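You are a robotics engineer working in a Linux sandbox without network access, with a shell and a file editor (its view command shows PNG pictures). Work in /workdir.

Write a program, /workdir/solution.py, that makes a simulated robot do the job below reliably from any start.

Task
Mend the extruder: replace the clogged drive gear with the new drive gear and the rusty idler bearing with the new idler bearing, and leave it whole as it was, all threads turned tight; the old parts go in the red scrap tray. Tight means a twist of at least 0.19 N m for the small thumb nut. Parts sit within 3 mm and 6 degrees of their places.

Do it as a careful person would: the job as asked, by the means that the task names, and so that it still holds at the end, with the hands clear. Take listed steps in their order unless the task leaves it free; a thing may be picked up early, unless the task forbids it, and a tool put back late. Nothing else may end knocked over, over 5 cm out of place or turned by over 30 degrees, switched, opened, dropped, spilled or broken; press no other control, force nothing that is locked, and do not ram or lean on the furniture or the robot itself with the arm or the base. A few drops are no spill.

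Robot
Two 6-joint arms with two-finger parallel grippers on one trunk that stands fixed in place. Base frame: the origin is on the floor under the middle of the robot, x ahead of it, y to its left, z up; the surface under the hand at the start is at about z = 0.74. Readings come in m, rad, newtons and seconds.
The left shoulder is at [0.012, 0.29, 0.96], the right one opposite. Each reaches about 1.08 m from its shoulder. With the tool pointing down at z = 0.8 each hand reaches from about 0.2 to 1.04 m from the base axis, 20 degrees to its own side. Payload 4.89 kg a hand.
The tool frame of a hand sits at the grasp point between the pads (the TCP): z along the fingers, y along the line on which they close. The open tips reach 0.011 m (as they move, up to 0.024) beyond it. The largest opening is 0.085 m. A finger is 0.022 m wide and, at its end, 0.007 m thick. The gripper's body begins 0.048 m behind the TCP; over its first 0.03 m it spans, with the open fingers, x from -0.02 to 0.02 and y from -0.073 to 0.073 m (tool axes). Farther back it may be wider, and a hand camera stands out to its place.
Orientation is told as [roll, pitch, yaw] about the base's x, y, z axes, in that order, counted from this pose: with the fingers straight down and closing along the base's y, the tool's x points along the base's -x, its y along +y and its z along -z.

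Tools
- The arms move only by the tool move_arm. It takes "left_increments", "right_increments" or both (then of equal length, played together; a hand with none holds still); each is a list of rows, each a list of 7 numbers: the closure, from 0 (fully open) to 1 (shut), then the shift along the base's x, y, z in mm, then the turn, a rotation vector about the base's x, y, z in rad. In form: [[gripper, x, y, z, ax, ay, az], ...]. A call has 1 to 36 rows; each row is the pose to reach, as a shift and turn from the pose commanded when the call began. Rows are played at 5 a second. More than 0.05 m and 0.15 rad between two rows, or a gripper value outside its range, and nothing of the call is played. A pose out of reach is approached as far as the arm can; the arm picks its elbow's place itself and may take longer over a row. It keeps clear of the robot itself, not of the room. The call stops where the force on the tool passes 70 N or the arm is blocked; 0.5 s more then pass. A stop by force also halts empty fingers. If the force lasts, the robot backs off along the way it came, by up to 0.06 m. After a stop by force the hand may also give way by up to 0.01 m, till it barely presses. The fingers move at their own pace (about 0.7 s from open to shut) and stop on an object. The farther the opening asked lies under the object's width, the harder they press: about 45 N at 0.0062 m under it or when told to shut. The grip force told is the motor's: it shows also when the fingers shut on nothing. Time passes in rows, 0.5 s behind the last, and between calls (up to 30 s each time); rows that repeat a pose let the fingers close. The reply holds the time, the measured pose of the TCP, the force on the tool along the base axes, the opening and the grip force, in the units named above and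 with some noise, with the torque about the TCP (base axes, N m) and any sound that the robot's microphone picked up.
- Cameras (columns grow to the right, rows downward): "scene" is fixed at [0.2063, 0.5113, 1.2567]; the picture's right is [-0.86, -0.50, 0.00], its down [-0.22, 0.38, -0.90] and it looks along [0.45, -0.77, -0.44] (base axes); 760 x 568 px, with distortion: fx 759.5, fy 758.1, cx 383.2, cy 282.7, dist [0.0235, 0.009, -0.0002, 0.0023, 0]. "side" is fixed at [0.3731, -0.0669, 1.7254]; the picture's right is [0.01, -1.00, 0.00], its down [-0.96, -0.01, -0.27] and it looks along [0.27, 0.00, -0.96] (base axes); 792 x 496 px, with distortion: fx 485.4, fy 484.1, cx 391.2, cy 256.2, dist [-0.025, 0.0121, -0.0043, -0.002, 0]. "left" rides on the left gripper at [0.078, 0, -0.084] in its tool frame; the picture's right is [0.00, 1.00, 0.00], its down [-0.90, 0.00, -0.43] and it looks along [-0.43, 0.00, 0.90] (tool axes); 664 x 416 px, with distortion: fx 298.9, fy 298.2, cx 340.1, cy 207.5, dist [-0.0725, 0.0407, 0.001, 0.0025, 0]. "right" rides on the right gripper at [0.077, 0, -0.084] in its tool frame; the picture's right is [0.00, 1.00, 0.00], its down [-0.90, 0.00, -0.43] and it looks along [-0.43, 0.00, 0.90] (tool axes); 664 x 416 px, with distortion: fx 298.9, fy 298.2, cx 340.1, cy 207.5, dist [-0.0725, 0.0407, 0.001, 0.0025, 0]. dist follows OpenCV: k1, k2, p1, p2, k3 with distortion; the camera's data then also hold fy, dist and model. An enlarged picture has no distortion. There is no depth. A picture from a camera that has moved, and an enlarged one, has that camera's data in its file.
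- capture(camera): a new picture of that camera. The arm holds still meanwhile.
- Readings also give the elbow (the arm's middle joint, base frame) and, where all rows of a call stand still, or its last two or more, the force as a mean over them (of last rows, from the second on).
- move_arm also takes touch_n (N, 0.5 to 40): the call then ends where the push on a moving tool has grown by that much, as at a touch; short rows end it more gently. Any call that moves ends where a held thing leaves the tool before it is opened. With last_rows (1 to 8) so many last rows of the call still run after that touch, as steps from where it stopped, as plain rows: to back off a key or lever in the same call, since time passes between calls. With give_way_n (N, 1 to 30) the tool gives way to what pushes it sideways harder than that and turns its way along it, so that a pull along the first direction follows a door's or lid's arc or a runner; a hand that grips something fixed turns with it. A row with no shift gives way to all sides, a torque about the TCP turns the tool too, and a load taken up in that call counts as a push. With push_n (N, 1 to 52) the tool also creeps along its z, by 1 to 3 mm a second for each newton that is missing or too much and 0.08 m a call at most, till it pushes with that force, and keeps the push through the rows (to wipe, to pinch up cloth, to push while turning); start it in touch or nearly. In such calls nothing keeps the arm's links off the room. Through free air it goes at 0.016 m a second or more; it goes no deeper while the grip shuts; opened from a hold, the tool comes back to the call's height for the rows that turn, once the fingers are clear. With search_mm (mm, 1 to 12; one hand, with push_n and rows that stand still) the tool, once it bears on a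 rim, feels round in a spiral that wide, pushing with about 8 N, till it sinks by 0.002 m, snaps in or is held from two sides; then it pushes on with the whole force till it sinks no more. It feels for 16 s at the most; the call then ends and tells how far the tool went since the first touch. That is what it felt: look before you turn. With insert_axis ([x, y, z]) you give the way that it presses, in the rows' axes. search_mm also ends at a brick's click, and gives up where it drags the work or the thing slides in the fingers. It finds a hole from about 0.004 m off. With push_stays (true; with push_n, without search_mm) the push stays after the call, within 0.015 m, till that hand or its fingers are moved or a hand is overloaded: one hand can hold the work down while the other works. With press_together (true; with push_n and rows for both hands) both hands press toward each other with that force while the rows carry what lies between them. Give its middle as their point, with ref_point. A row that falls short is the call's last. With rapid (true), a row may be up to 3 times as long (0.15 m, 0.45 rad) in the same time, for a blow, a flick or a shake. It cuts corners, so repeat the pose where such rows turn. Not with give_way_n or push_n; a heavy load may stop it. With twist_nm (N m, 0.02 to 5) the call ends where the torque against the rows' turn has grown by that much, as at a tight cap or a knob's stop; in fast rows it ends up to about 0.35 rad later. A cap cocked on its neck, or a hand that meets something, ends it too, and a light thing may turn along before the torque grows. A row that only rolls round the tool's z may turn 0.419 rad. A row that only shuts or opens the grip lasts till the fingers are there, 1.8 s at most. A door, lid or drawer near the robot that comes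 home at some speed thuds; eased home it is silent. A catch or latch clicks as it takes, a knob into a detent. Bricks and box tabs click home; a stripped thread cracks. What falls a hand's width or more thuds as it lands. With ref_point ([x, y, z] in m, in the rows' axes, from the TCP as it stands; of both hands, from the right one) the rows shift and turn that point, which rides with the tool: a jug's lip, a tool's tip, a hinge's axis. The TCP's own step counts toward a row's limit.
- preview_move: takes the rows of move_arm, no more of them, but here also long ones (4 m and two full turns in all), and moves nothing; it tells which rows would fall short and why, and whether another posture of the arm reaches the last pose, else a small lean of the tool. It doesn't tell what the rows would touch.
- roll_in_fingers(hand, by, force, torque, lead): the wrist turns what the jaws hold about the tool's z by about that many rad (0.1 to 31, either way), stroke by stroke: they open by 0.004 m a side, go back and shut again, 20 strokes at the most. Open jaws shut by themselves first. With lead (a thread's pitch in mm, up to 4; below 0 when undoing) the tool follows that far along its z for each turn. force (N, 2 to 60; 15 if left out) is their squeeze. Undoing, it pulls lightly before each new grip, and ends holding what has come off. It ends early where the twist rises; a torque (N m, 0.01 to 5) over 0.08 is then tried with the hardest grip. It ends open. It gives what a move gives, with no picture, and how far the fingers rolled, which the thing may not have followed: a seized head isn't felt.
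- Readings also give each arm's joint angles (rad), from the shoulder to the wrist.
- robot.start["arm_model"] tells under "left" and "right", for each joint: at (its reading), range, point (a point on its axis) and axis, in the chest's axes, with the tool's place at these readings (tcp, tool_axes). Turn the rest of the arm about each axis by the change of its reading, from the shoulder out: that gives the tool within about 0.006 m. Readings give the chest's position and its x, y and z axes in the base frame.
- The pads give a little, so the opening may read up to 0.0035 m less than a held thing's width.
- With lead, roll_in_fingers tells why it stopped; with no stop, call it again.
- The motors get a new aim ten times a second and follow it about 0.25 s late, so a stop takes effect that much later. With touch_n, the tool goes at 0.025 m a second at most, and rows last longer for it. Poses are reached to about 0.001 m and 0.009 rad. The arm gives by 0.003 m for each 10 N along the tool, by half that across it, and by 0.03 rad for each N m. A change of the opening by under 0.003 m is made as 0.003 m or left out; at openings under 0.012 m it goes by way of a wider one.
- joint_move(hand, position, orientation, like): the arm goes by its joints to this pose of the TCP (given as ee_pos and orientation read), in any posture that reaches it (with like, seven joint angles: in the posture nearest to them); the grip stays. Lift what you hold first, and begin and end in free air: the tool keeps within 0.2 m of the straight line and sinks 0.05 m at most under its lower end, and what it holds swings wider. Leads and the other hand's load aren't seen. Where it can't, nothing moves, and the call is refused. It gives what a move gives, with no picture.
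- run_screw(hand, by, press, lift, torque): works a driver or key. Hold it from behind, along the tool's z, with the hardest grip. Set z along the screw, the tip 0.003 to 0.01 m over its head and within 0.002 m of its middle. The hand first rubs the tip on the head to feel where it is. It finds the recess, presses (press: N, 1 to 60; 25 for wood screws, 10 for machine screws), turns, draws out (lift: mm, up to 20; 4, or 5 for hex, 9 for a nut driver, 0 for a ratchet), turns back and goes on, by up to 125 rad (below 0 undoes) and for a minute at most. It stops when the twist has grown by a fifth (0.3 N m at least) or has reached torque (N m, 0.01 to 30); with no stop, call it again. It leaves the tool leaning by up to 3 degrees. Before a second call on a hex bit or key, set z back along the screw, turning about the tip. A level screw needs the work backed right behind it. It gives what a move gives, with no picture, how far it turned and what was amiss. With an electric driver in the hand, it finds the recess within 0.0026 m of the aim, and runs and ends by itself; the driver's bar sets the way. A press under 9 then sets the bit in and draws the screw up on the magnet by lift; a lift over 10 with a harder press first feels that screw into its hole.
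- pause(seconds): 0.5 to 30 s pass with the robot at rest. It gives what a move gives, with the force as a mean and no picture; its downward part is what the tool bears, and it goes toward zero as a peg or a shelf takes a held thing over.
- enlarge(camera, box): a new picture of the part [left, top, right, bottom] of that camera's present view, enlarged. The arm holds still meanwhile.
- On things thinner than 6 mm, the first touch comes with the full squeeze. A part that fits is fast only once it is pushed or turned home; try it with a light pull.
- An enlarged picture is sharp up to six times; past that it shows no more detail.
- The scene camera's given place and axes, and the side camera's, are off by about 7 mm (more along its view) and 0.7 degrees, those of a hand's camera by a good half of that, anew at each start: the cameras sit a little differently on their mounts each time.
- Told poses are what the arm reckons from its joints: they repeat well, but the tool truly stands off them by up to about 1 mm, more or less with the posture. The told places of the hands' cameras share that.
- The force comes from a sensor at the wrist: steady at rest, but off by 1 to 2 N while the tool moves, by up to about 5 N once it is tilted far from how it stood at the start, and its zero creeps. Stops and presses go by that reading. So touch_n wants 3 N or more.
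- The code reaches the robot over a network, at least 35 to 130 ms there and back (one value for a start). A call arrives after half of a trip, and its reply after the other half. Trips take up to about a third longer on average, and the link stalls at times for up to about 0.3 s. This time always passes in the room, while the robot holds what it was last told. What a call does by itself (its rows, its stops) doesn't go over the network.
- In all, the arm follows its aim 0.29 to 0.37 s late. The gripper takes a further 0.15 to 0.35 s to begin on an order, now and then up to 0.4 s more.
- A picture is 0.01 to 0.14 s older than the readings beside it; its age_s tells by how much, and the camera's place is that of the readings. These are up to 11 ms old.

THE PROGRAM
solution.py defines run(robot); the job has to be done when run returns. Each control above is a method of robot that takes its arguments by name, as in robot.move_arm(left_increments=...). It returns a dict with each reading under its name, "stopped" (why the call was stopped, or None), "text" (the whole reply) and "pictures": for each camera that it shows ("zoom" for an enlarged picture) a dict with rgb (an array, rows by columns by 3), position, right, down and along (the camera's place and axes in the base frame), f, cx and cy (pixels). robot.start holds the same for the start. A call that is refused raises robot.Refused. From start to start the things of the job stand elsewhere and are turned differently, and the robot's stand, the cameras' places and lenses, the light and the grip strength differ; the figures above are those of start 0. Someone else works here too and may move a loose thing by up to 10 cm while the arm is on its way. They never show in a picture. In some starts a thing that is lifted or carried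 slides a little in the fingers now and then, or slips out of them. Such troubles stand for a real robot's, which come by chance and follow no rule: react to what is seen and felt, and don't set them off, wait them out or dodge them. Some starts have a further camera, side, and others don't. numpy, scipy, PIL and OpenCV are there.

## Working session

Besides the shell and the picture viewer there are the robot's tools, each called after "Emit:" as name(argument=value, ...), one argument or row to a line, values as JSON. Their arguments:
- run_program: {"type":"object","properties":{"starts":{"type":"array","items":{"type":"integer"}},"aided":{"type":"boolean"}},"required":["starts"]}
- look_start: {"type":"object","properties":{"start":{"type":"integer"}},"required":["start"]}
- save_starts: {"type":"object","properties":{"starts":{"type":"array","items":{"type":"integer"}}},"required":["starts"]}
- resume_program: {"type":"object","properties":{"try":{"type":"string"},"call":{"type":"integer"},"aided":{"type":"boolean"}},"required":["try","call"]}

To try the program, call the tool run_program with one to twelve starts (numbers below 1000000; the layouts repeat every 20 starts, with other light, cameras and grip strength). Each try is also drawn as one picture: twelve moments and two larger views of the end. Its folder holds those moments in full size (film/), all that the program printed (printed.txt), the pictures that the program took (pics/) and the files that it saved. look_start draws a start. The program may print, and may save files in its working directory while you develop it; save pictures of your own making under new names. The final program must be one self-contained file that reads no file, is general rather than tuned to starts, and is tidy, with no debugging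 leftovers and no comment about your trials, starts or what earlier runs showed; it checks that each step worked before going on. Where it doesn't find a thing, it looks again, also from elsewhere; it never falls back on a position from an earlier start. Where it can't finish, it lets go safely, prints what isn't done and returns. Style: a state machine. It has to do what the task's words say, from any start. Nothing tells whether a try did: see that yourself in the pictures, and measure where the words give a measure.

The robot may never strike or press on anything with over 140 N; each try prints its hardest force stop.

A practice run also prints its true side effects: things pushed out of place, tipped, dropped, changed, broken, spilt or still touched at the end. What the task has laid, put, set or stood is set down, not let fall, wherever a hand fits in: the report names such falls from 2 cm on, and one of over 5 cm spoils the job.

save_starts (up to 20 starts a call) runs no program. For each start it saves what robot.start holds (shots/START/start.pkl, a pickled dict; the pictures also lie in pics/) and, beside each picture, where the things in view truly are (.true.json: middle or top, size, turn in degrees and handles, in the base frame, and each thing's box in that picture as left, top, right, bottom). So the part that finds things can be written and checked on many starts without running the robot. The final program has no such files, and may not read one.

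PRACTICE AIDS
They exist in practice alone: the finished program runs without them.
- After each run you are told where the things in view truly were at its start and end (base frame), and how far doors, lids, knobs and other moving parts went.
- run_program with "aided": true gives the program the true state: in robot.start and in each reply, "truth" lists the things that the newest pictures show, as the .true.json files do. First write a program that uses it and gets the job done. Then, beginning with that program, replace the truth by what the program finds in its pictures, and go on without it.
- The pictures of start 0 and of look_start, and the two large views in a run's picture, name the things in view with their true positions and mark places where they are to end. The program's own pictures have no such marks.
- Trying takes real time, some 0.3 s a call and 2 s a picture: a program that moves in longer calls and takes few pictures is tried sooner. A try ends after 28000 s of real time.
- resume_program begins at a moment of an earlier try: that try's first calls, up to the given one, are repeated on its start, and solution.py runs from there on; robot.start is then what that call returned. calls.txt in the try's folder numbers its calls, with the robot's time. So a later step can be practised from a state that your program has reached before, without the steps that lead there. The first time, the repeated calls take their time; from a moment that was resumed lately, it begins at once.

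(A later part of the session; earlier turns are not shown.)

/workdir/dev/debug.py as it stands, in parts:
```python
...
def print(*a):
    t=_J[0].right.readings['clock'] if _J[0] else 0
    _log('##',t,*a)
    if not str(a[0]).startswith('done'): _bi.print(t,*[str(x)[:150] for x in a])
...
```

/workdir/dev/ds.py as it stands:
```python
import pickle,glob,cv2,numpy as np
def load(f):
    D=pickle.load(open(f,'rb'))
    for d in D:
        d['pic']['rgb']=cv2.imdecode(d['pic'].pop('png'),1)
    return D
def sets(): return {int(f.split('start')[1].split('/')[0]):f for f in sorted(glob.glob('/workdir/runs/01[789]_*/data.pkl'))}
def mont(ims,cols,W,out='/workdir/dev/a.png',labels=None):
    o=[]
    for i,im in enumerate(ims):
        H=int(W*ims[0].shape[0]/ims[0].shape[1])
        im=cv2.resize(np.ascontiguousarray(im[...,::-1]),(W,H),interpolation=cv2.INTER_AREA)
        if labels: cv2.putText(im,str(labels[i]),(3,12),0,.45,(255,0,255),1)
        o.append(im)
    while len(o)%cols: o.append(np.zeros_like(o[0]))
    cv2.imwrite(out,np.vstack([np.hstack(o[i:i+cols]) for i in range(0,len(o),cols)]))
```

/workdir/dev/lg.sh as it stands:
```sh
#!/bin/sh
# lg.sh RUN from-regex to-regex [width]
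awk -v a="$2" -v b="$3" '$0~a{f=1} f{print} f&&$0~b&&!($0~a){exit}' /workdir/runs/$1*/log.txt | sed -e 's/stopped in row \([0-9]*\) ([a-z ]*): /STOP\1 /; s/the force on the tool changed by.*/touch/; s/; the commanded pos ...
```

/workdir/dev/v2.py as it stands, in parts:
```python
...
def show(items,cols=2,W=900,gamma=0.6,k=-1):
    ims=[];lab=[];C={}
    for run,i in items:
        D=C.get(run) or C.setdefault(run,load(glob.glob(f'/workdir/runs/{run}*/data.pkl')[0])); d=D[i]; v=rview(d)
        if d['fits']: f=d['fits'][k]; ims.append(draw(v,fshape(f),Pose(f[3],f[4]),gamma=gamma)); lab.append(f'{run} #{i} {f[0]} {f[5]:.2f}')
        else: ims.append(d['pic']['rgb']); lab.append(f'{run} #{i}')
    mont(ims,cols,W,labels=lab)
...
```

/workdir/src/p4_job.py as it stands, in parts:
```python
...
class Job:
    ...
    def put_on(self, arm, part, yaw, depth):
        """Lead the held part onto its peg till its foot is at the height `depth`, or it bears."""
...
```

Emit:
resume_program(
  try="022_start117",
  call=92,
  aided=true,
)

```text
start 117: the program ran to its end; ended at 335 s after 52 calls; force stops 0; side effects: none; picture: runs/023_start117/film.png
truly, at the start (base frame, m): extruder body middle [0.583, -0.157, 0.787], turned -61.0 degrees; new drive gear middle [0.768, -0.19, 0.747], turned 74.0 degrees; new idler bearing middle [0.724, -0.025, 0.745], turned 142.0 degrees; extruder cover middle [0.583, -0.157, 0.807], turned -61.0 degrees; small thumb nut middle [0.565, -0.124, 0.826], turned -61.0 degrees; small thumb nut middle [0.601, -0.189, 0.826], turned -61.0 degrees; clogged drive gear middle [0.578, -0.147, 0.801], turned -61.0 degrees; rusty idler bearing middle [0.588, -0.166, 0.801], turned -61.0 degrees; red scrap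 tray top [0.702, -0.359, 0.744], turned -94.0 degrees; scrap tray middle [0.702, -0.359, 0.752], turned -94.0 degrees; extruder spares tray middle [0.693, 0.164, 0.744], turned -82.0 degrees
truly, at the end (base frame, m): extruder body middle [0.584, -0.158, 0.787], turned -60.0 degrees; new drive gear middle [0.768, -0.19, 0.747], turned 74.0 degrees; new idler bearing middle [0.724, -0.025, 0.745], turned 142.0 degrees; extruder cover middle [0.584, -0.158, 0.807], turned -60.0 degrees; small thumb nut middle [0.5, -0.112, 0.753], turned 139.0 degrees; small thumb nut middle [0.439, -0.244, 0.746], turned 45.0 degrees; clogged drive gear middle [0.578, -0.148, 0.801], turned -60.0 degrees; rusty idler bearing middle [0.589, -0.167, 0.801], turned -60.0 degrees; red scrap tray top [0.702, -0.359, 0.744], turned -94.0 degrees; extruder spares tray middle [0.693, 0.164, 0.744], turned -82.0 degrees
[ WARN:0@318.926] global loadsave.cpp:1063 imwrite_ Unsupported depth image for selected encoder is fallbacked to CV_8U.
pitch 0 [ 0.45 -0.2   0.95] [0.0003 0.0002 0.0002] [0.143, 0.513, 0.0, 1.491, 1.012, 1.452, 0.077] [0.2659, -0.3828, 1.33]
pitch 1.57 [ 0.451 -0.2    0.95 ] [0.0004 0.0001 0.0001] [0.592, 0.368, 0.0, 1.768, 1.426, 2.342, -0.679] [0.1828, -0.3291, 1.3569]
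pitch -1.57 [ 0.45  -0.199  0.95 ] [-0.0001  0.0004 -0.0002] [-0.309, -0.035, 0.0, 2.337, 1.852, 0.639, 1.031] [0.0479, -0.4091, 1.385]
pitch 2.5 [ 0.45 -0.2   0.95] [-0.0001 -0.0001 -0.0001] [0.651, 0.211, 0.0, 2.379, 2.998, 2.51, -2.059] [0.1268, -0.3599, 1.3751]
pitch -2.5 [ 0.45 -0.2   0.95] [ 0.     -0.0001  0.    ] [-0.155, 0.044, 0.0, 2.78, 3.63, 0.935, 2.625] [0.079, -0.4159, 1.3853]
V [ 0.43 -0.1   1.02] [-0.0002  0.     -0.0001] [0.042, -0.157, 0.0, 2.241, 2.133, 0.792, 0.063] [-0.0071, -0.4161, 1.3801]
V [0.474 0.099 1.02 ] [-0.0004 -0.0004  0.0002] [0.037, -0.045, 0.0, 2.14, 2.129, 0.785, 0.047] [0.0409, 0.414, 1.3852]
V [ 0.431 -0.04   0.96 ] [ 0.0004 -0.0002 -0.0001] [0.19, 0.054, 0.0, 2.285, 2.527, 0.801, 0.269] [0.081, -0.409, 1.384]
V [0.475 0.04  0.96 ] [0.0002 0.0002 0.0002] [0.173, 0.14, 0.0, 2.178, 2.484, 0.799, 0.237] [0.1171, 0.4032, 1.3809]
V [ 0.43  -0.015  0.935] [-0.0001  0.      0.0002] [0.251, 0.154, 0.0, 2.283, 2.679, 0.813, 0.351] [0.1208, -0.397, 1.3801]
V [0.475 0.015 0.935] [-0.0002  0.0002  0.    ] [0.227, 0.227, 0.0, 2.175, 2.621, 0.81, 0.312] [0.1522, 0.3919, 1.374]
```

```bash
cd /workdir; python3 - <<'E'
import sys; sys.path.insert(0,'dev')
from ds import *
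d='runs/023_start117/'
fs=[d+f'n{i}.png' for i in range(6)]+[d+f'm{i}.png' for i in range(5)]+[d+x+'.png' for x in ('left','right','scene')]
ims=[cv2.imread(f)[...,::-1] for f in fs]
mont(ims,4,470,labels=[f.split('/')[-1] for f in fs])
E
```

```text
(no output)
```

View /workdir/dev/a.png

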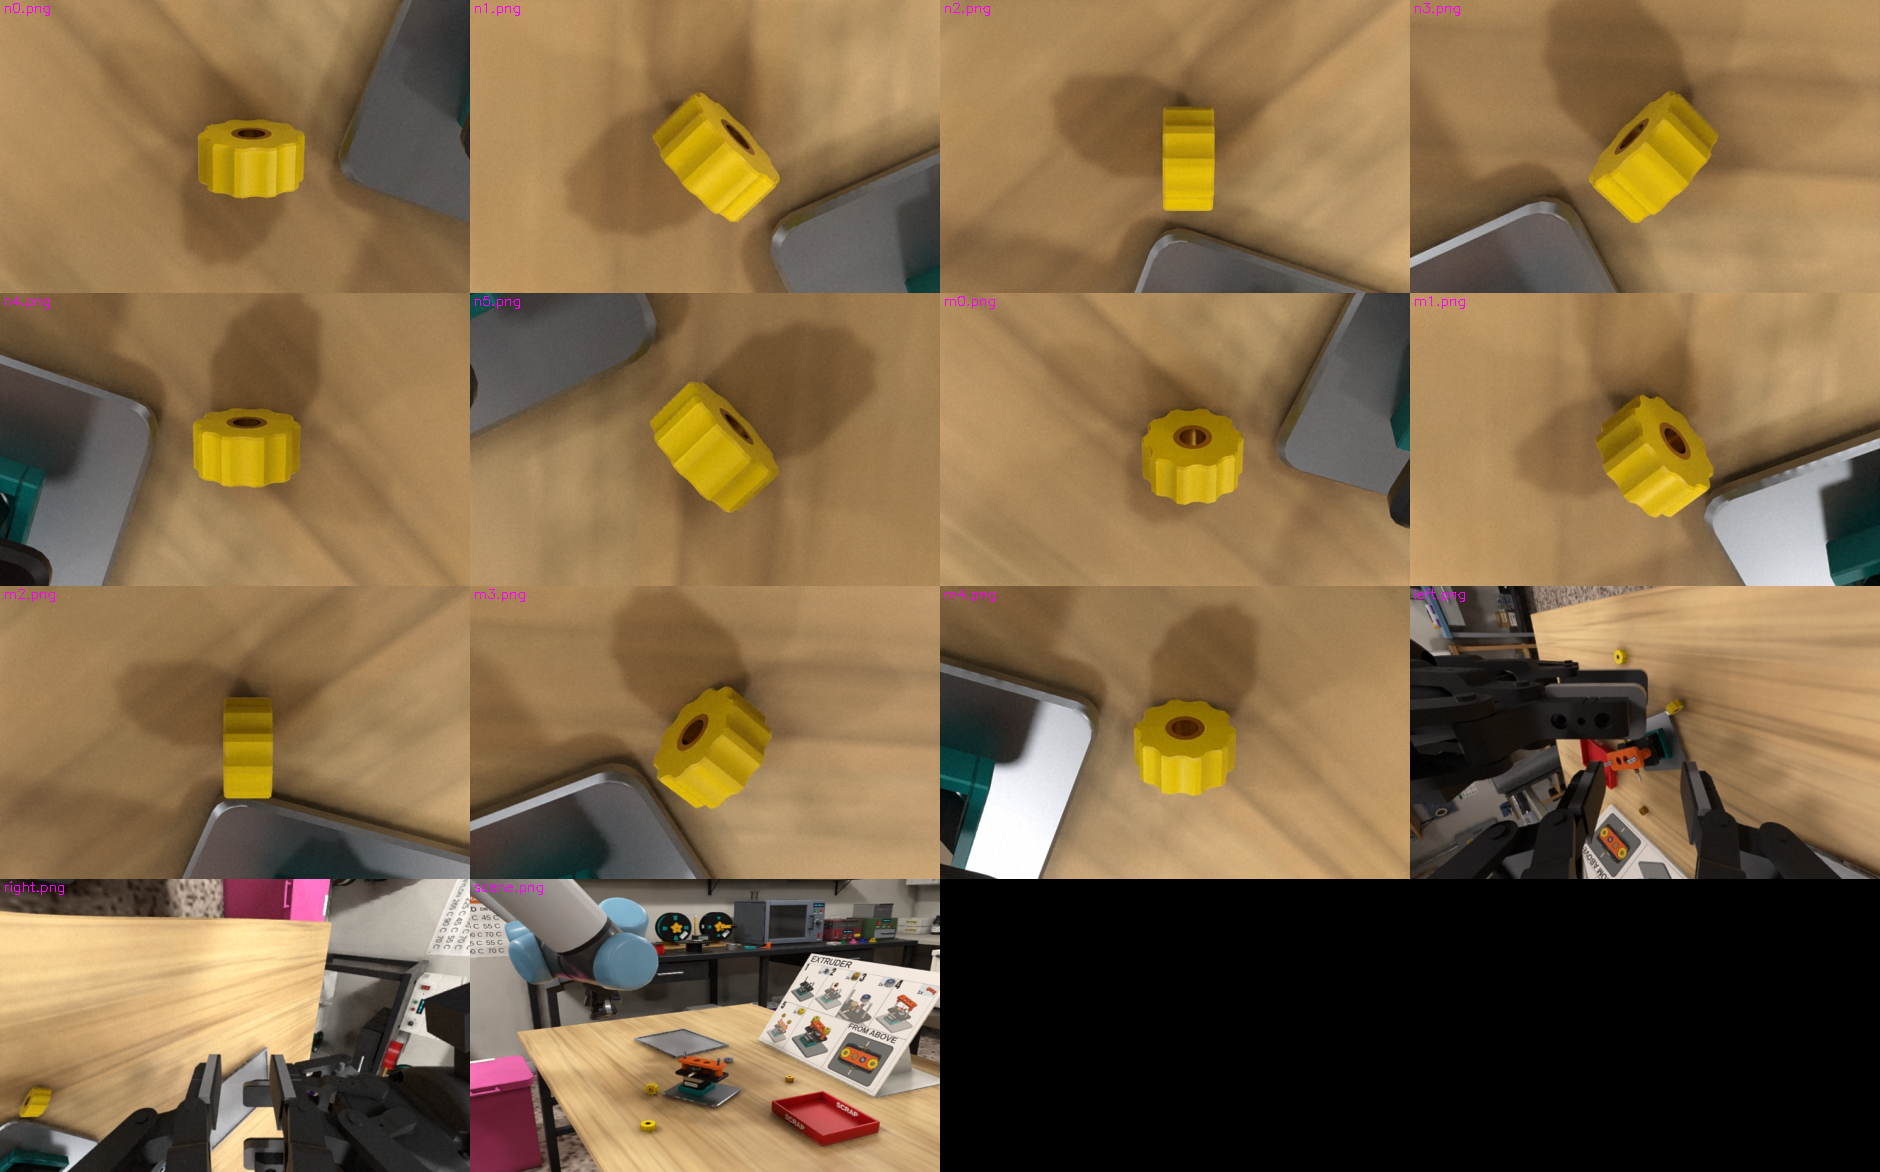

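```bash
cd /workdir; python3 - <<'E'
exec(open('/workdir/dev/v2.py').read().split("if __name__")[0])
items=[]
for f in sorted(glob.glob('/workdir/runs/022_*/data.pkl'))+sorted(glob.glob('/workdir/runs/019_*/data.pkl')):
    D=pickle.load(open(f,'rb'))
    for i,d in enumerate(D):
        if d['held']=='cover' and d['fits'] and d['fits'][0][0]=='BODY':
            items.append((max(x[5] for x in d['fits']),f.split('/')[-2],i))
items.sort(); print([(round(q,2),r,i) for q,r,i in items])
show([(r,i) for q,r,i in items[:4]+items[-2:]],3,620)
E
```

```text
[(0.41, '022_start114', 48), (0.45, '022_start114', 54), (0.48, '022_start114', 40), (0.5, '022_start114', 44), (0.69, '022_start114', 50), (0.7, '022_start114', 56), (0.7, '022_start114', 42), (0.71, '022_start111', 42), (0.71, '022_start114', 46), (0.72, '022_start114', 38), (0.72, '022_start114', 52), (0.76, '022_start112', 45), (0.76, '019_start105', 46), (0.77, '022_start101', 46), (0.79, '019_start104', 39), (0.8, '022_start108', 39), (0.81, '022_start107', 38), (0.82, '019_start102', 42), (0.84, '019_start103', 39), (0.86, '019_start106', 40), (0.87, '022_start109', 39), (0.88, '022_start113', 38)]
```

View /workdir/dev/a.png

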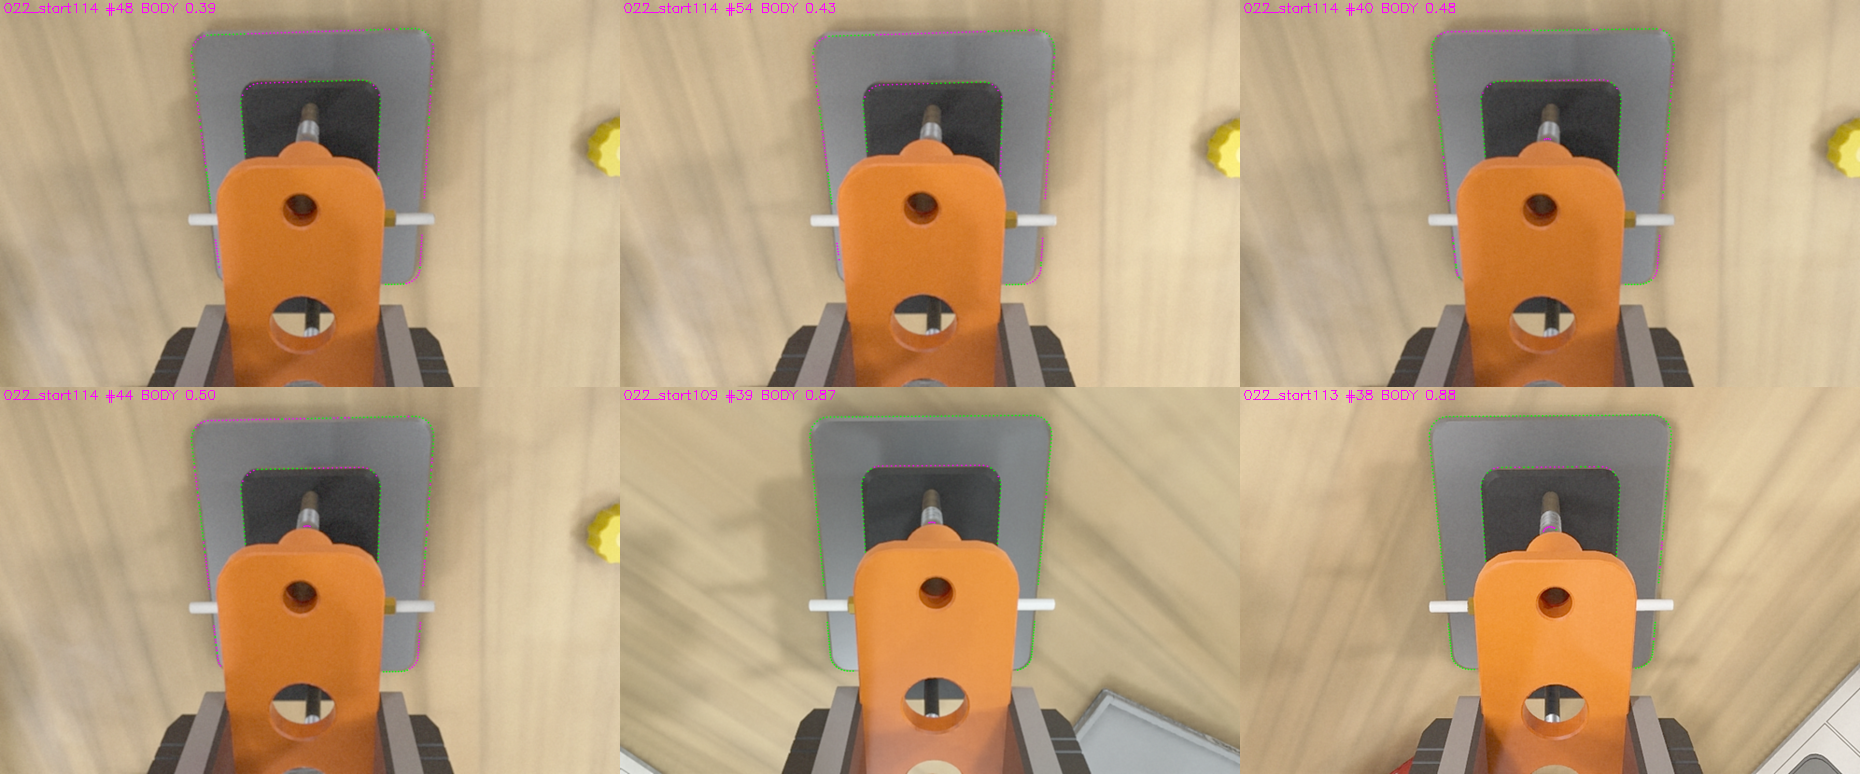

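```bash
cd /workdir; for r in 114 115; do echo == $r; grep -E "##|measure_body" runs/022_start$r/log.txt | awk 'NR%1==0' | sed -e 's/fit best<locate<measure_body//' | uniq | cut -c1-90 | awk '/BODY/{if(p++%2)next} {print}' | head -44; done; sh dev/lg.sh 022_start109 "done: fit the new gear" "done: fit the new bearing" 190 | tail -32
```

```text
== 114
## 6.2 done: find everything
## 37.3 done: calibrate the left camera
## 64.2 done: calibrate the right camera
     BODY q 0.78 [576.29, 79.94, 739.3] rpy [0.0, 0.0, 75.0]
## 156.7 done: take the first thumb nut off
     BODY q 0.84 [576.75, 79.36, 739.3] rpy [0.0, 0.0, 76.1]
## 248.5 done: take the second thumb nut off
     BODY q 0.73 [577.1, 79.56, 739.3] rpy [0.0, 0.0, 75.5]
## 277.2 done: take the cover off
     BODY q 0.77 [577.22, 79.48, 739.3] rpy [0.0, 0.0, 75.5]
## 280.4 done: tell the gear's end from the bearing's
     BODY q 0.76 [577.45, 79.62, 739.3] rpy [0.0, 0.0, -104.5]
## 307.7 done: scrap the clogged gear
     BODY q 0.78 [577.29, 79.36, 739.3] rpy [0.0, 0.0, -104.7]
## 450.2 done: scrap the rusty bearing
     BODY q 0.34 [576.66, 79.69, 739.9] rpy [0.0, 0.0, -99.2]
## 487.0 done: fit the new gear
     BODY q 0.82 [576.63, 79.86, 739.9] rpy [0.0, 0.0, -97.2]
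## 520.6 done: fit the new bearing
     BODY q 0.72 [576.76, 79.15, 739.3] rpy [0.0, 0.0, -97.0]
## 543.4 trouble at 'put the cover on': the cover does not go down onto the deck
     BODY q 0.48 [576.59, 79.29, 739.3] rpy [0.0, 0.0, -96.3]
## 550.2 trouble at 'put the cover on': the extruder was not where it had been
     BODY q 0.5 [576.66, 79.51, 739.3] rpy [0.0, 0.0, -96.3]
## 558.7 trouble at 'put the cover on': the extruder was not where it had been
     BODY q 0.39 [576.45, 79.97, 739.3] rpy [0.0, 0.0, -95.6]
## 567.2 trouble at 'put the cover on': the extruder was not where it had been
     BODY q 0.72 [576.78, 78.99, 739.3] rpy [0.0, 0.0, -96.9]
## 577.7 trouble at 'put the cover on': the cover does not go down onto the deck
     BODY q 0.43 [575.87, 79.95, 739.3] rpy [0.0, 0.0, -95.4]
## 584.6 trouble at 'put the cover on': the extruder was not where it had been
## 598.5 NOT DONE: put the cover on
## 598.5 NOT DONE: tighten the first thumb nut
## 598.5 NOT DONE: tighten the second thumb nut
## 598.5 NOT DONE: inspect the work
== 115
## 8.3 done: find everything
## 38.0 done: calibrate the left camera
## 63.4 done: calibrate the right camera
     BODY q 0.75 [604.47, -113.42, 739.9] rpy [0.0, 0.0, 82.5]
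## 152.4 done: take the first thumb nut off
     BODY q 0.68 [603.21, -114.2, 739.9] rpy [0.0, 0.0, 81.9]
## 241.1 done: take the second thumb nut off
     BODY q 0.68 [602.63, -113.86, 739.9] rpy [0.0, 0.0, 82.6]
## 256.4 trouble at 'take the cover off': the cover does not come off
     BODY q 0.65 [602.67, -113.82, 739.9] rpy [0.0, 0.0, 82.6]
## 283.6 done: take the cover off
     BODY q 0.62 [602.28, -114.29, 739.9] rpy [0.0, 0.0, 82.4]
## 286.7 done: tell the gear's end from the bearing's
     BODY q 0.67 [602.4, -113.75, 739.9] rpy [0.0, 0.0, -97.6]
## 312.6 done: scrap the clogged gear
     BODY q 0.66 [602.09, -114.02, 739.9] rpy [0.0, 0.0, -97.5]
## 427.8 done: scrap the rusty bearing
     BODY q 0.85 [600.92, -113.52, 739.5] rpy [0.0, 0.0, -94.4]
## 465.6 done: fit the new gear
     BODY q 0.82 [601.12, -113.75, 739.5] rpy [0.0, 0.0, -94.3]
## 497.6 done: fit the new bearing
## 504.3 trouble at 'put the cover on': the cover was not where it had been
## 548.1 trouble at 'put the cover on': cannot find the cover
## 591.8 trouble at 'put the cover on': cannot find the cover
## 637.0 trouble at 'put the cover on': cannot find the cover
## 678.4 trouble at 'put the cover on': cannot find the cover
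## 721.5 trouble at 'put the cover on': cannot find the cover
## 724.6 NOT DONE: put the cover on
## 724.6 NOT DONE: tighten the first thumb nut
## 724.6 NOT DONE: tighten the second thumb nut
## 724.6 NOT DONE: inspect the work
[206] 454.5 l move<put_on<fit_part 4  p [624.8,7.0,840.9] e [-0.1,-0.2,-0.4] o [0.0,-0.01,0.694] F [1.0,0.2,-0.8] Tz -0.01 w 21.6 44.8  
[207] 456.6 l feel<put_on<fit_part 8  p [624.7,6.9,835.4] e [-0.2,-0.3,6.1] o [0.0,-0.01,0.694] F [0.7,0.7,0.6] Tz 0.01 w 21.6 44.1 STOP7 touch
[208] 464.8 l push<put_on<fit_part 3 {'push_n': 9,'insert_axis': [0,0,-1],'search_mm': 2.5} p [623.9,8.9,832.9] e [-0.8,2.0,-2.5] o [-0.009,-0.007,0.702] F [0.4,0.6,6.9] Tz 0.01 w 21.6 44.3 
[209] 466.2 l push<put_on<fit_part 3 {'touch_n': 40} p [623.9,8.7,832.9] e [0.0,-0.2,-2.3] o [-0.007,-0.009,0.703] F [0.2,3.5,-4.0] Tz 0.04 w 21.6 44.5  
[210] 467.5 l feel<put_on<fit_part 3  p [624.0,8.4,832.9] e [-0.9,1.2,3.6] o [0.002,-0.009,0.702] F [-1.6,2.3,0.7] Tz -0.03 w 21.6 44.7 STOP3 touch
[211] 469.6 l set_fingers<let_go<fit_part 1  p [624.3,6.9,834.1] e [0.3,-1.5,1.2] o [0.002,-0.009,0.704] F [0.7,0.9,-0.7] Tz -0.01 w 27.6 0.1  
[212] 470.6 l move<press_home<fit_part 1  p [624.5,6.6,849.8] e [0.5,-1.8,1.1] o [0.0,-0.009,0.704] F [1.0,0.6,-1.0] Tz -0.01 w 27.6 0.0  
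[213] 472.0 l move<press_home<fit_part 3  p [623.3,3.9,849.4] e [0.3,-1.2,0.7] o [-0.008,-0.002,0.693] F [0.5,0.5,-0.7] Tz 0.0 w 12.8 0.1  
[214] 473.9 l feel<press_home<fit_part 12  p [623.4,3.8,841.0] e [0.4,-1.3,15.3] o [-0.003,-0.002,0.693] F [1.6,0.8,0.8] Tz 0.0 w 12.8 0.0 STOP7 touch
[215] 477.6 l push<press_home<fit_part 14 {'push_n': 36,'insert_axis': [0,0,-1]} p [623.3,3.7,838.5] e [-0.1,-0.1,-2.5] o [0.002,-0.008,0.695] F [-6.1,3.9,30.6] Tz 0.05 w 13.6 16.6  
[216] 479.9 l push<press_home<fit_part 6 {'touch_n': 40} p [624.0,3.4,839.0] e [0.6,-0.4,-9.6] o [-0.003,-0.003,0.693] F [-0.8,1.4,14.7] Tz -0.01 w 12.4 0.0 STOP6 the held thing left the too
[217] 481.5 l push<press_home<fit_part 4 {'touch_n': 40} p [624.0,3.5,841.2] e [0.6,-0.3,-2.6] o [-0.003,-0.002,0.693] F [0.9,0.5,-0.6] Tz -0.01 w 12.4 0.1  
[218] 485.1 l push<press_home<fit_part 14 {'push_n': 50,'insert_axis': [0,0,-1]} p [624.6,2.6,838.1] e [1.2,-1.2,-3.1] o [0.002,-0.009,0.693] F [-7.7,2.8,40.1] Tz 0.06 w 13.2 4.3  
[219] 487.3 l push<press_home<fit_part 7 {'touch_n': 40} p [624.4,2.9,838.0] e [1.0,-0.9,-13.3] o [-0.003,-0.005,0.693] F [-2.5,2.1,22.8] Tz 0.03 w 12.8 1.6  
[220] 489.1 l push<press_home<fit_part 5 {'touch_n': 40} p [624.3,3.1,838.1] e [0.9,-0.7,-7.4] o [-0.003,-0.003,0.693] F [0.2,0.9,6.7] Tz 0.01 w 12.4 0.3  
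[221] 490.5 l push<press_home<fit_part 3 {'touch_n': 40} p [624.0,3.2,838.2] e [0.6,-0.6,-2.1] o [-0.005,-0.003,0.693] F [2.2,-0.3,1.8] Tz 0.0 w 12.4 0.1  
[222] 492.5 l move<travel<hover 6  p [623.8,5.3,893.6] e [0.8,0.2,-1.1] o [0.0,-0.002,0.691] F [0.9,0.2,-1.0] Tz -0.01 w 40.4 0.1  
## 492.5 trouble at 'fit the new bearing': the new bearing is not in its seat
[223] 495.8 l move<travel<rest 12  p [479.5,459.4,1069.4] e [-0.5,-0.6,-0.6] o [-0.005,0.0,0.01] F [0.7,0.7,-1.1] Tz 0.0 w 40.4 0.1  
[224] 499.4 r move<travel<hover 14  p [625.5,7.2,894.3] e [0.2,0.1,-0.1] o [0.002,0.003,0.698] F [0.0,0.2,-0.0] Tz 0.01 w 30.8 0.2  
[225] pic #35 enlarge [177,95,514,306]
    fit best<locate<measure_body BODY q 0.9 [632.72,15.16,739.4] rpy [0.0,0.0,-140.2]
    fit best<locate<measure_body BODY q 0.9 [632.71,15.14,739.4] rpy [0.0,0.0,-140.2]
[226] 500.9 r move<press_home<fit_part 2  p [626.1,7.0,848.7] e [0.7,-0.1,0.3] o [0.002,0.003,0.698] F [-0.4,-0.8,0.0] Tz 0.01 w 30.8 0.1  
[227] 502.3 r move<press_home<fit_part 3  p [622.2,5.8,848.6] e [0.2,-0.4,0.2] o [0.002,0.003,0.698] F [0.0,-0.4,0.0] Tz 0.01 w 12.8 0.0  
[228] 504.4 r feel<press_home<fit_part 12  p [622.2,5.9,839.6] e [0.2,-0.3,14.2] o [0.002,0.003,0.698] F [-0.5,-0.7,0.7] Tz 0.01 w 12.8 0.1 STOP7 touch
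[229] 508.1 r push<press_home<fit_part 14 {'push_n': 36,'insert_axis': [0,0,-1]} p [623.0,5.7,829.9] e [0.8,-0.2,-9.7] o [-0.002,-0.005,0.689] F [-6.2,-6.6,28.4] Tz 0.04 w 13.2 1.0  
[230] 510.1 r push<press_home<fit_part 6 {'touch_n': 40} p [623.1,5.7,830.0] e [0.9,-0.2,-9.3] o [-0.004,-0.002,0.69] F [-3.2,-4.7,17.2] Tz 0.01 w 12.8 1.0  
[231] 511.7 r push<press_home<fit_part 4 {'touch_n': 40} p [623.1,5.9,830.1] e [0.9,0.0,-5.6] o [-0.002,0.0,0.69] F [-0.2,-2.4,4.9] Tz 0.02 w 12.8 0.3  
[232] 513.2 r push<press_home<fit_part 3 {'touch_n': 40} p [622.6,6.5,830.1] e [0.4,0.6,-1.6] o [0.0,0.0,0.69] F [0.6,-1.7,2.8] Tz 0.02 w 12.4 0.0  
[233] 515.2 r move<travel<hover 6  p [622.3,6.3,893.4] e [0.3,0.1,-1.0] o [0.0,0.0,0.69] F [-0.2,-0.4,-0.6] Tz 0.0 w 40.4 0.0  
## 515.2 done: fit the new bearing
```

```bash
cd /workdir; sh dev/lg.sh 022_start109 "done: scrap the rusty" "206" 170 | grep -E "fit |put_on|pic|##" | tail -24; for r in 101 107 108 109 110 111 112 113 114 115 116 117; do echo -n "$r wiggles: "; grep -E "draw_off<scrap_part 15 " runs/022_start$r/log.txt | wc -l; done; sh dev/lg.sh 022_start114 "done: scrap the clogged" "done: scrap the rusty" 150 | grep draw_off | awk 'NR%3==0' | cut -d' ' -f1,2,5-
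```

```text
[183] 415.9 l set_fingers<close_on<pick 1  p [626.8,230.0,773.9] e [0.1,0.1,0.3] o [0.0,0.005,-0.004] F [0.7,0.1,-0.5] Tz -0.03 w 18.0 44.8  
[185] pic #29 enlarge [272,224,388,296]
    fit measure_grip<put_on<fit_part GEAR q 0.96 [-0.25,-0.37,-29.39] rpy [0.1,-0.3,0.2]
[186] pic #30 enlarge [169,67,500,274]
    fit best<locate<measure_body BODY q 0.94 [633.79,14.61,739.7] rpy [0.0,0.0,-140.1]
    fit best<locate<measure_body BODY q 0.94 [633.79,14.62,739.7] rpy [0.0,0.0,-140.1]
[187] 421.1 l move<put_on<fit_part 4  p [642.1,22.5,844.9] e [-0.1,0.2,-0.2] o [-0.004,0.005,0.7] F [1.1,0.5,-0.2] Tz -0.01 w 18.0 44.7  
[188] 424.1 l feel<put_on<fit_part 11  p [642.5,22.1,829.5] e [0.3,-0.2,-0.1] o [-0.004,0.005,0.7] F [0.5,0.1,-0.1] Tz -0.01 w 18.0 45.3  
## 440.4 done: fit the new gear
[198] pic #31 enlarge [278,135,389,205]
    fit best<locate<pick BEARING q 0.88 [463.21,47.68,740.7] rpy [0.0,0.0,0.0]
    fit best<locate<pick BEARING q 0.88 [463.21,47.67,740.69] rpy [0.0,0.0,0.0]
[199] 444.7 l move<pick<fetch 5  p [462.9,47.8,789.0] e [-0.3,0.1,-0.6] o [0.005,0.003,-0.005] F [1.0,0.2,-0.7] Tz -0.01 w 33.6 0.0  
[200] pic #32 enlarge [276,201,386,270]
    fit best<locate<pick BEARING q 0.96 [462.85,47.57,740.7] rpy [0.0,0.0,0.0]
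    fit best<locate<pick BEARING q 0.96 [462.88,47.57,740.63] rpy [0.0,0.0,0.0]
[201] 447.5 l feel<close_on<pick 8  p [462.9,47.8,766.4] e [0.0,0.2,-0.1] o [0.002,-0.002,-0.005] F [0.6,0.4,0.0] Tz 0.01 w 33.6 0.0  
[202] 449.1 l set_fingers<close_on<pick 1  p [462.8,47.8,766.3] e [-0.1,0.2,-0.2] o [0.002,-0.004,-0.005] F [0.7,0.3,0.0] Tz 0.01 w 21.6 44.7  
[204] pic #33 enlarge [270,224,391,300]
    fit measure_grip<put_on<fit_part BEARING q 0.89 [-0.03,-0.39,-25.62] rpy [-0.1,0.6,0.3]
[205] pic #34 enlarge [170,98,497,303]
    fit best<locate<measure_body BODY q 0.92 [633.77,14.12,739.7] rpy [0.0,0.0,-140.1]
    fit best<locate<measure_body BODY q 0.91 [633.76,14.11,739.7] rpy [0.0,0.0,-140.0]
[206] 454.5 l move<put_on<fit_part 4  p [624.8,7.0,840.9] e [-0.1,-0.2,-0.4] o [0.0,-0.01,0.694] F [1.0,0.2,-0.8] Tz -0.01 w 21.6 44.8  
101 wiggles: 22
107 wiggles: 10
108 wiggles: 19
109 wiggles: 12
110 wiggles: 14
111 wiggles: 13
112 wiggles: 16
113 wiggles: 17
114 wiggles: 22
115 wiggles: 18
116 wiggles: 21
117 wiggles: 18
[142] 321.8 3  p [572.4,61.8,820.2] e [-0.3,-0.2,-3.2] o [0.0,0.003,1.32] F [0.6,0.6,-7.7] Tz 0.03 w 22.1 50.3  
[145] 330.7 15  p [572.9,61.8,821.5] e [0.2,-0.2,-1.3] o [-0.002,-0.001,1.313] F [0.3,-0.2,-3.2] Tz -0.1 w 22.1 49.8  
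[148] 337.2 3  p [572.8,61.8,822.3] e [0.1,-0.2,-1.5] o [0.0,-0.005,1.313] F [1.6,-0.5,-4.8] Tz -0.05 w 22.1 50.0  
[151] 346.1 15  p [572.6,62.0,823.2] e [-0.1,0.0,-1.2] o [0.0,0.001,1.313] F [0.6,-0.7,-3.8] Tz -0.09 w 22.1 50.2  
[154] 352.6 3  p [572.7,61.8,823.6] e [-0.0,-0.2,-1.8] o [-0.002,0.002,1.313] F [-0.1,-0.9,-4.1] Tz -0.05 w 22.1 50.2  
[157] 361.5 15  p [572.9,62.0,824.9] e [0.2,0.0,-1.1] o [-0.002,-0.002,1.313] F [0.4,1.6,-3.8] Tz -0.1 w 22.1 50.1  
[160] 368.0 3  p [572.9,61.7,825.4] e [0.2,-0.3,-1.7] o [0.0,0.0,1.312] F [0.0,0.3,-5.8] Tz -0.05 w 22.1 50.1  
[163] 376.9 15  p [572.8,61.7,826.3] e [0.1,-0.3,-1.2] o [0.002,0.0,1.309] F [0.6,0.2,-4.0] Tz -0.09 w 22.1 50.3  
[166] 383.4 3  p [572.6,61.8,826.7] e [-0.1,-0.2,-1.7] o [-0.002,0.002,1.313] F [-0.4,-0.4,-4.2] Tz -0.03 w 22.1 50.0  
[169] 392.3 15  p [572.5,61.9,827.5] e [-0.2,-0.1,-1.3] o [-0.002,0.0,1.313] F [0.4,-0.6,-4.5] Tz -0.08 w 22.1 49.8  
[172] 398.8 3  p [572.6,62.0,827.9] e [-0.1,0.0,-1.8] o [0.0,0.002,1.314] F [0.9,-0.1,-5.7] Tz -0.04 w 22.1 50.1  
[175] 407.8 15  p [572.9,61.9,828.8] e [0.2,-0.1,-1.3] o [0.0,0.002,1.311] F [0.2,-0.9,-3.6] Tz -0.03 w 22.1 50.5  
[178] 414.2 3  p [572.5,61.7,829.7] e [-0.2,-0.3,-1.7] o [0.0,0.002,1.311] F [0.1,-0.6,-3.3] Tz -0.02 w 22.1 49.4  
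[181] 423.1 15  p [573.1,61.7,831.1] e [0.4,-0.3,-0.7] o [0.005,0.0,1.314] F [-0.7,-2.6,-3.6] Tz 0.01 w 22.1 49.7  
[184] 429.6 3  p [572.8,61.6,831.9] e [0.1,-0.4,-2.0] o [0.0,0.0,1.314] F [1.1,-0.2,-5.5] Tz -0.02 w 22.1 49.6  
[187] 436.1 3  p [572.5,62.0,837.1] e [-0.2,0.0,-0.2] o [-0.003,-0.005,1.313] F [-0.2,-0.9,-1.7] Tz -0.01 w 22.1 49.8  
```

```bash
cd /workdir; python3 - <<'E'
import re,glob
for f in sorted(glob.glob('runs/022_*/log.txt'))+sorted(glob.glob('runs/019_*/log.txt')):
    out=[]
    for l in open(f):
        m=re.search(r'measure_grip<put_on\S* (\w+) q ([\d.]+) \[(.*?)\]',l)
        if m: part=m[1]; gz=float(m[3].split(',')[2])
        m=re.search(r'measure_body BODY q ([\d.]+) \[(.*?)\]',l)
        if m: tz=float(m[2].split(',')[2])
        m=re.search(r'] [\d.]+ (\w) (feel|push)<put_on.* p \[(.*?)\] e .* F \[(.*?)\]',l)
        if m:
            z=float(m[3].split(',')[2])+gz-tz
            out.append(f"{m[1]}{part[0]}{'P' if m[2]=='push' else ''}{'*' if 'stopped' in l else ''}{z:.1f}")
    print(f.split('/')[1],' '.join(out))
E
sh dev/lg.sh 022_start113 "done: fit the new gear" "done: fit the new bearing" 170 | grep -E "press_home|put_on" | cut -d' ' -f1-
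```

```text
022_start101 lG60.7 lB*69.5 rC*64.2 rN*85.6 rN86.2
022_start107 lG60.7 lB*70.0 lBP*67.2 lBP67.3 lB*67.3 rC*54.0 rN*85.8 rN86.6
022_start108 lG60.6 rB*69.8 lC*53.9 rN87.0 rN86.6
022_start109 lG60.4 lB*70.1 lBP*67.6 lBP67.6 lB*67.6 rC*54.0 rN86.9 rN86.6
022_start110 rG*61.7 rB*69.8
022_start111 rG*65.7 lB*69.5 rC*92.8 rCP53.0 rCP53.0 rCP53.1 rC*53.0 rN86.6 lN86.5
022_start112 lG60.3 lB*70.0 lBP*67.5 lBP67.3 lB*67.5 rC*54.0 rN86.3 rN*92.3
022_start113 lG60.2 lB*69.7 rC*54.0 rN86.6 rN*92.7
022_start114 lG60.8 lB*69.8 rC*92.0 rC*92.0
022_start115 lG61.6 lB*69.5
022_start116 
022_start117 rG*70.1 rGP*54.4 rGP56.3 rB*69.7
019_start101 
019_start102 lG60.8 lB*69.4 lC*53.2 rN86.7 rN86.3
019_start103 lG59.4 lB*68.5 rC*78.2 rN87.1 lN86.2
019_start104 lG59.9 lB*69.5 lC*53.4 rN86.0 rN86.0
019_start105 lG59.7 lB*69.2 lBP*64.5 rC*53.0 rN87.0 lN86.2
019_start106 lG60.4 lB*69.2 lBP*66.9 lB*66.9 rC*53.5 rN85.8 lN*92.1
    fit measure_grip<put_on<fit_part BEARING q 0.9 [-0.38,-0.21,-26.07] rpy [-0.2,0.4,-0.2]
[217] 464.5 l move<put_on<fit_part 4  p [654.9,-29.6,841.7] e [0.1,-0.5,0.0] o [0.002,-0.005,-1.072] F [0.5,-0.4,-0.5] Tz 0.02 w 22.0 46.1  
[218] 466.6 l feel<put_on<fit_part 9  p [654.5,-29.1,835.4] e [-0.3,0.0,5.7] o [0.002,-0.003,-1.072] F [0.2,1.1,0.0] Tz 0.01 w 22.0 46.3 STOP7 touch
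[220] 468.8 l move<press_home<fit_part 1  p [654.7,-29.0,849.1] e [0.2,0.1,0.5] o [0.002,-0.005,-1.08] F [0.1,-0.1,-1.0] Tz 0.01 w 27.7 0.0  
[221] 470.2 l move<press_home<fit_part 3  p [656.3,-31.3,849.3] e [0.3,0.4,0.7] o [0.002,-0.005,-1.08] F [-0.6,-0.2,-0.6] Tz 0.02 w 12.9 0.0  
[222] 471.9 l feel<press_home<fit_part 12  p [656.1,-31.4,843.0] e [0.1,0.3,17.4] o [0.002,-0.004,-1.08] F [0.3,-0.6,-0.2] Tz 0.02 w 12.9 0.0 STOP6 touch
[223] 475.5 l push<press_home<fit_part 14 {'push_n': 36,'insert_axis': [0,0,-1]} p [657.3,-32.0,830.3] e [1.2,-0.6,-12.7] o [0.005,-0.001,-1.08] F [-6.5,3.9,27.2] Tz 0.02
[224] 477.2 l push<press_home<fit_part 5 {'touch_n': 40} p [657.4,-32.0,830.3] e [1.3,-0.6,-9.0] o [0.005,-0.003,-1.08] F [-5.0,3.0,19.7] Tz 0.03 w 9.9 5.3  
[225] 478.6 l push<press_home<fit_part 5 {'touch_n': 40} p [657.2,-32.4,830.4] e [1.1,-1.0,-6.4] o [0.004,-0.001,-1.08] F [-0.4,0.6,0.5] Tz 0.0 w 12.9 0.1 STOP3 the held 
```

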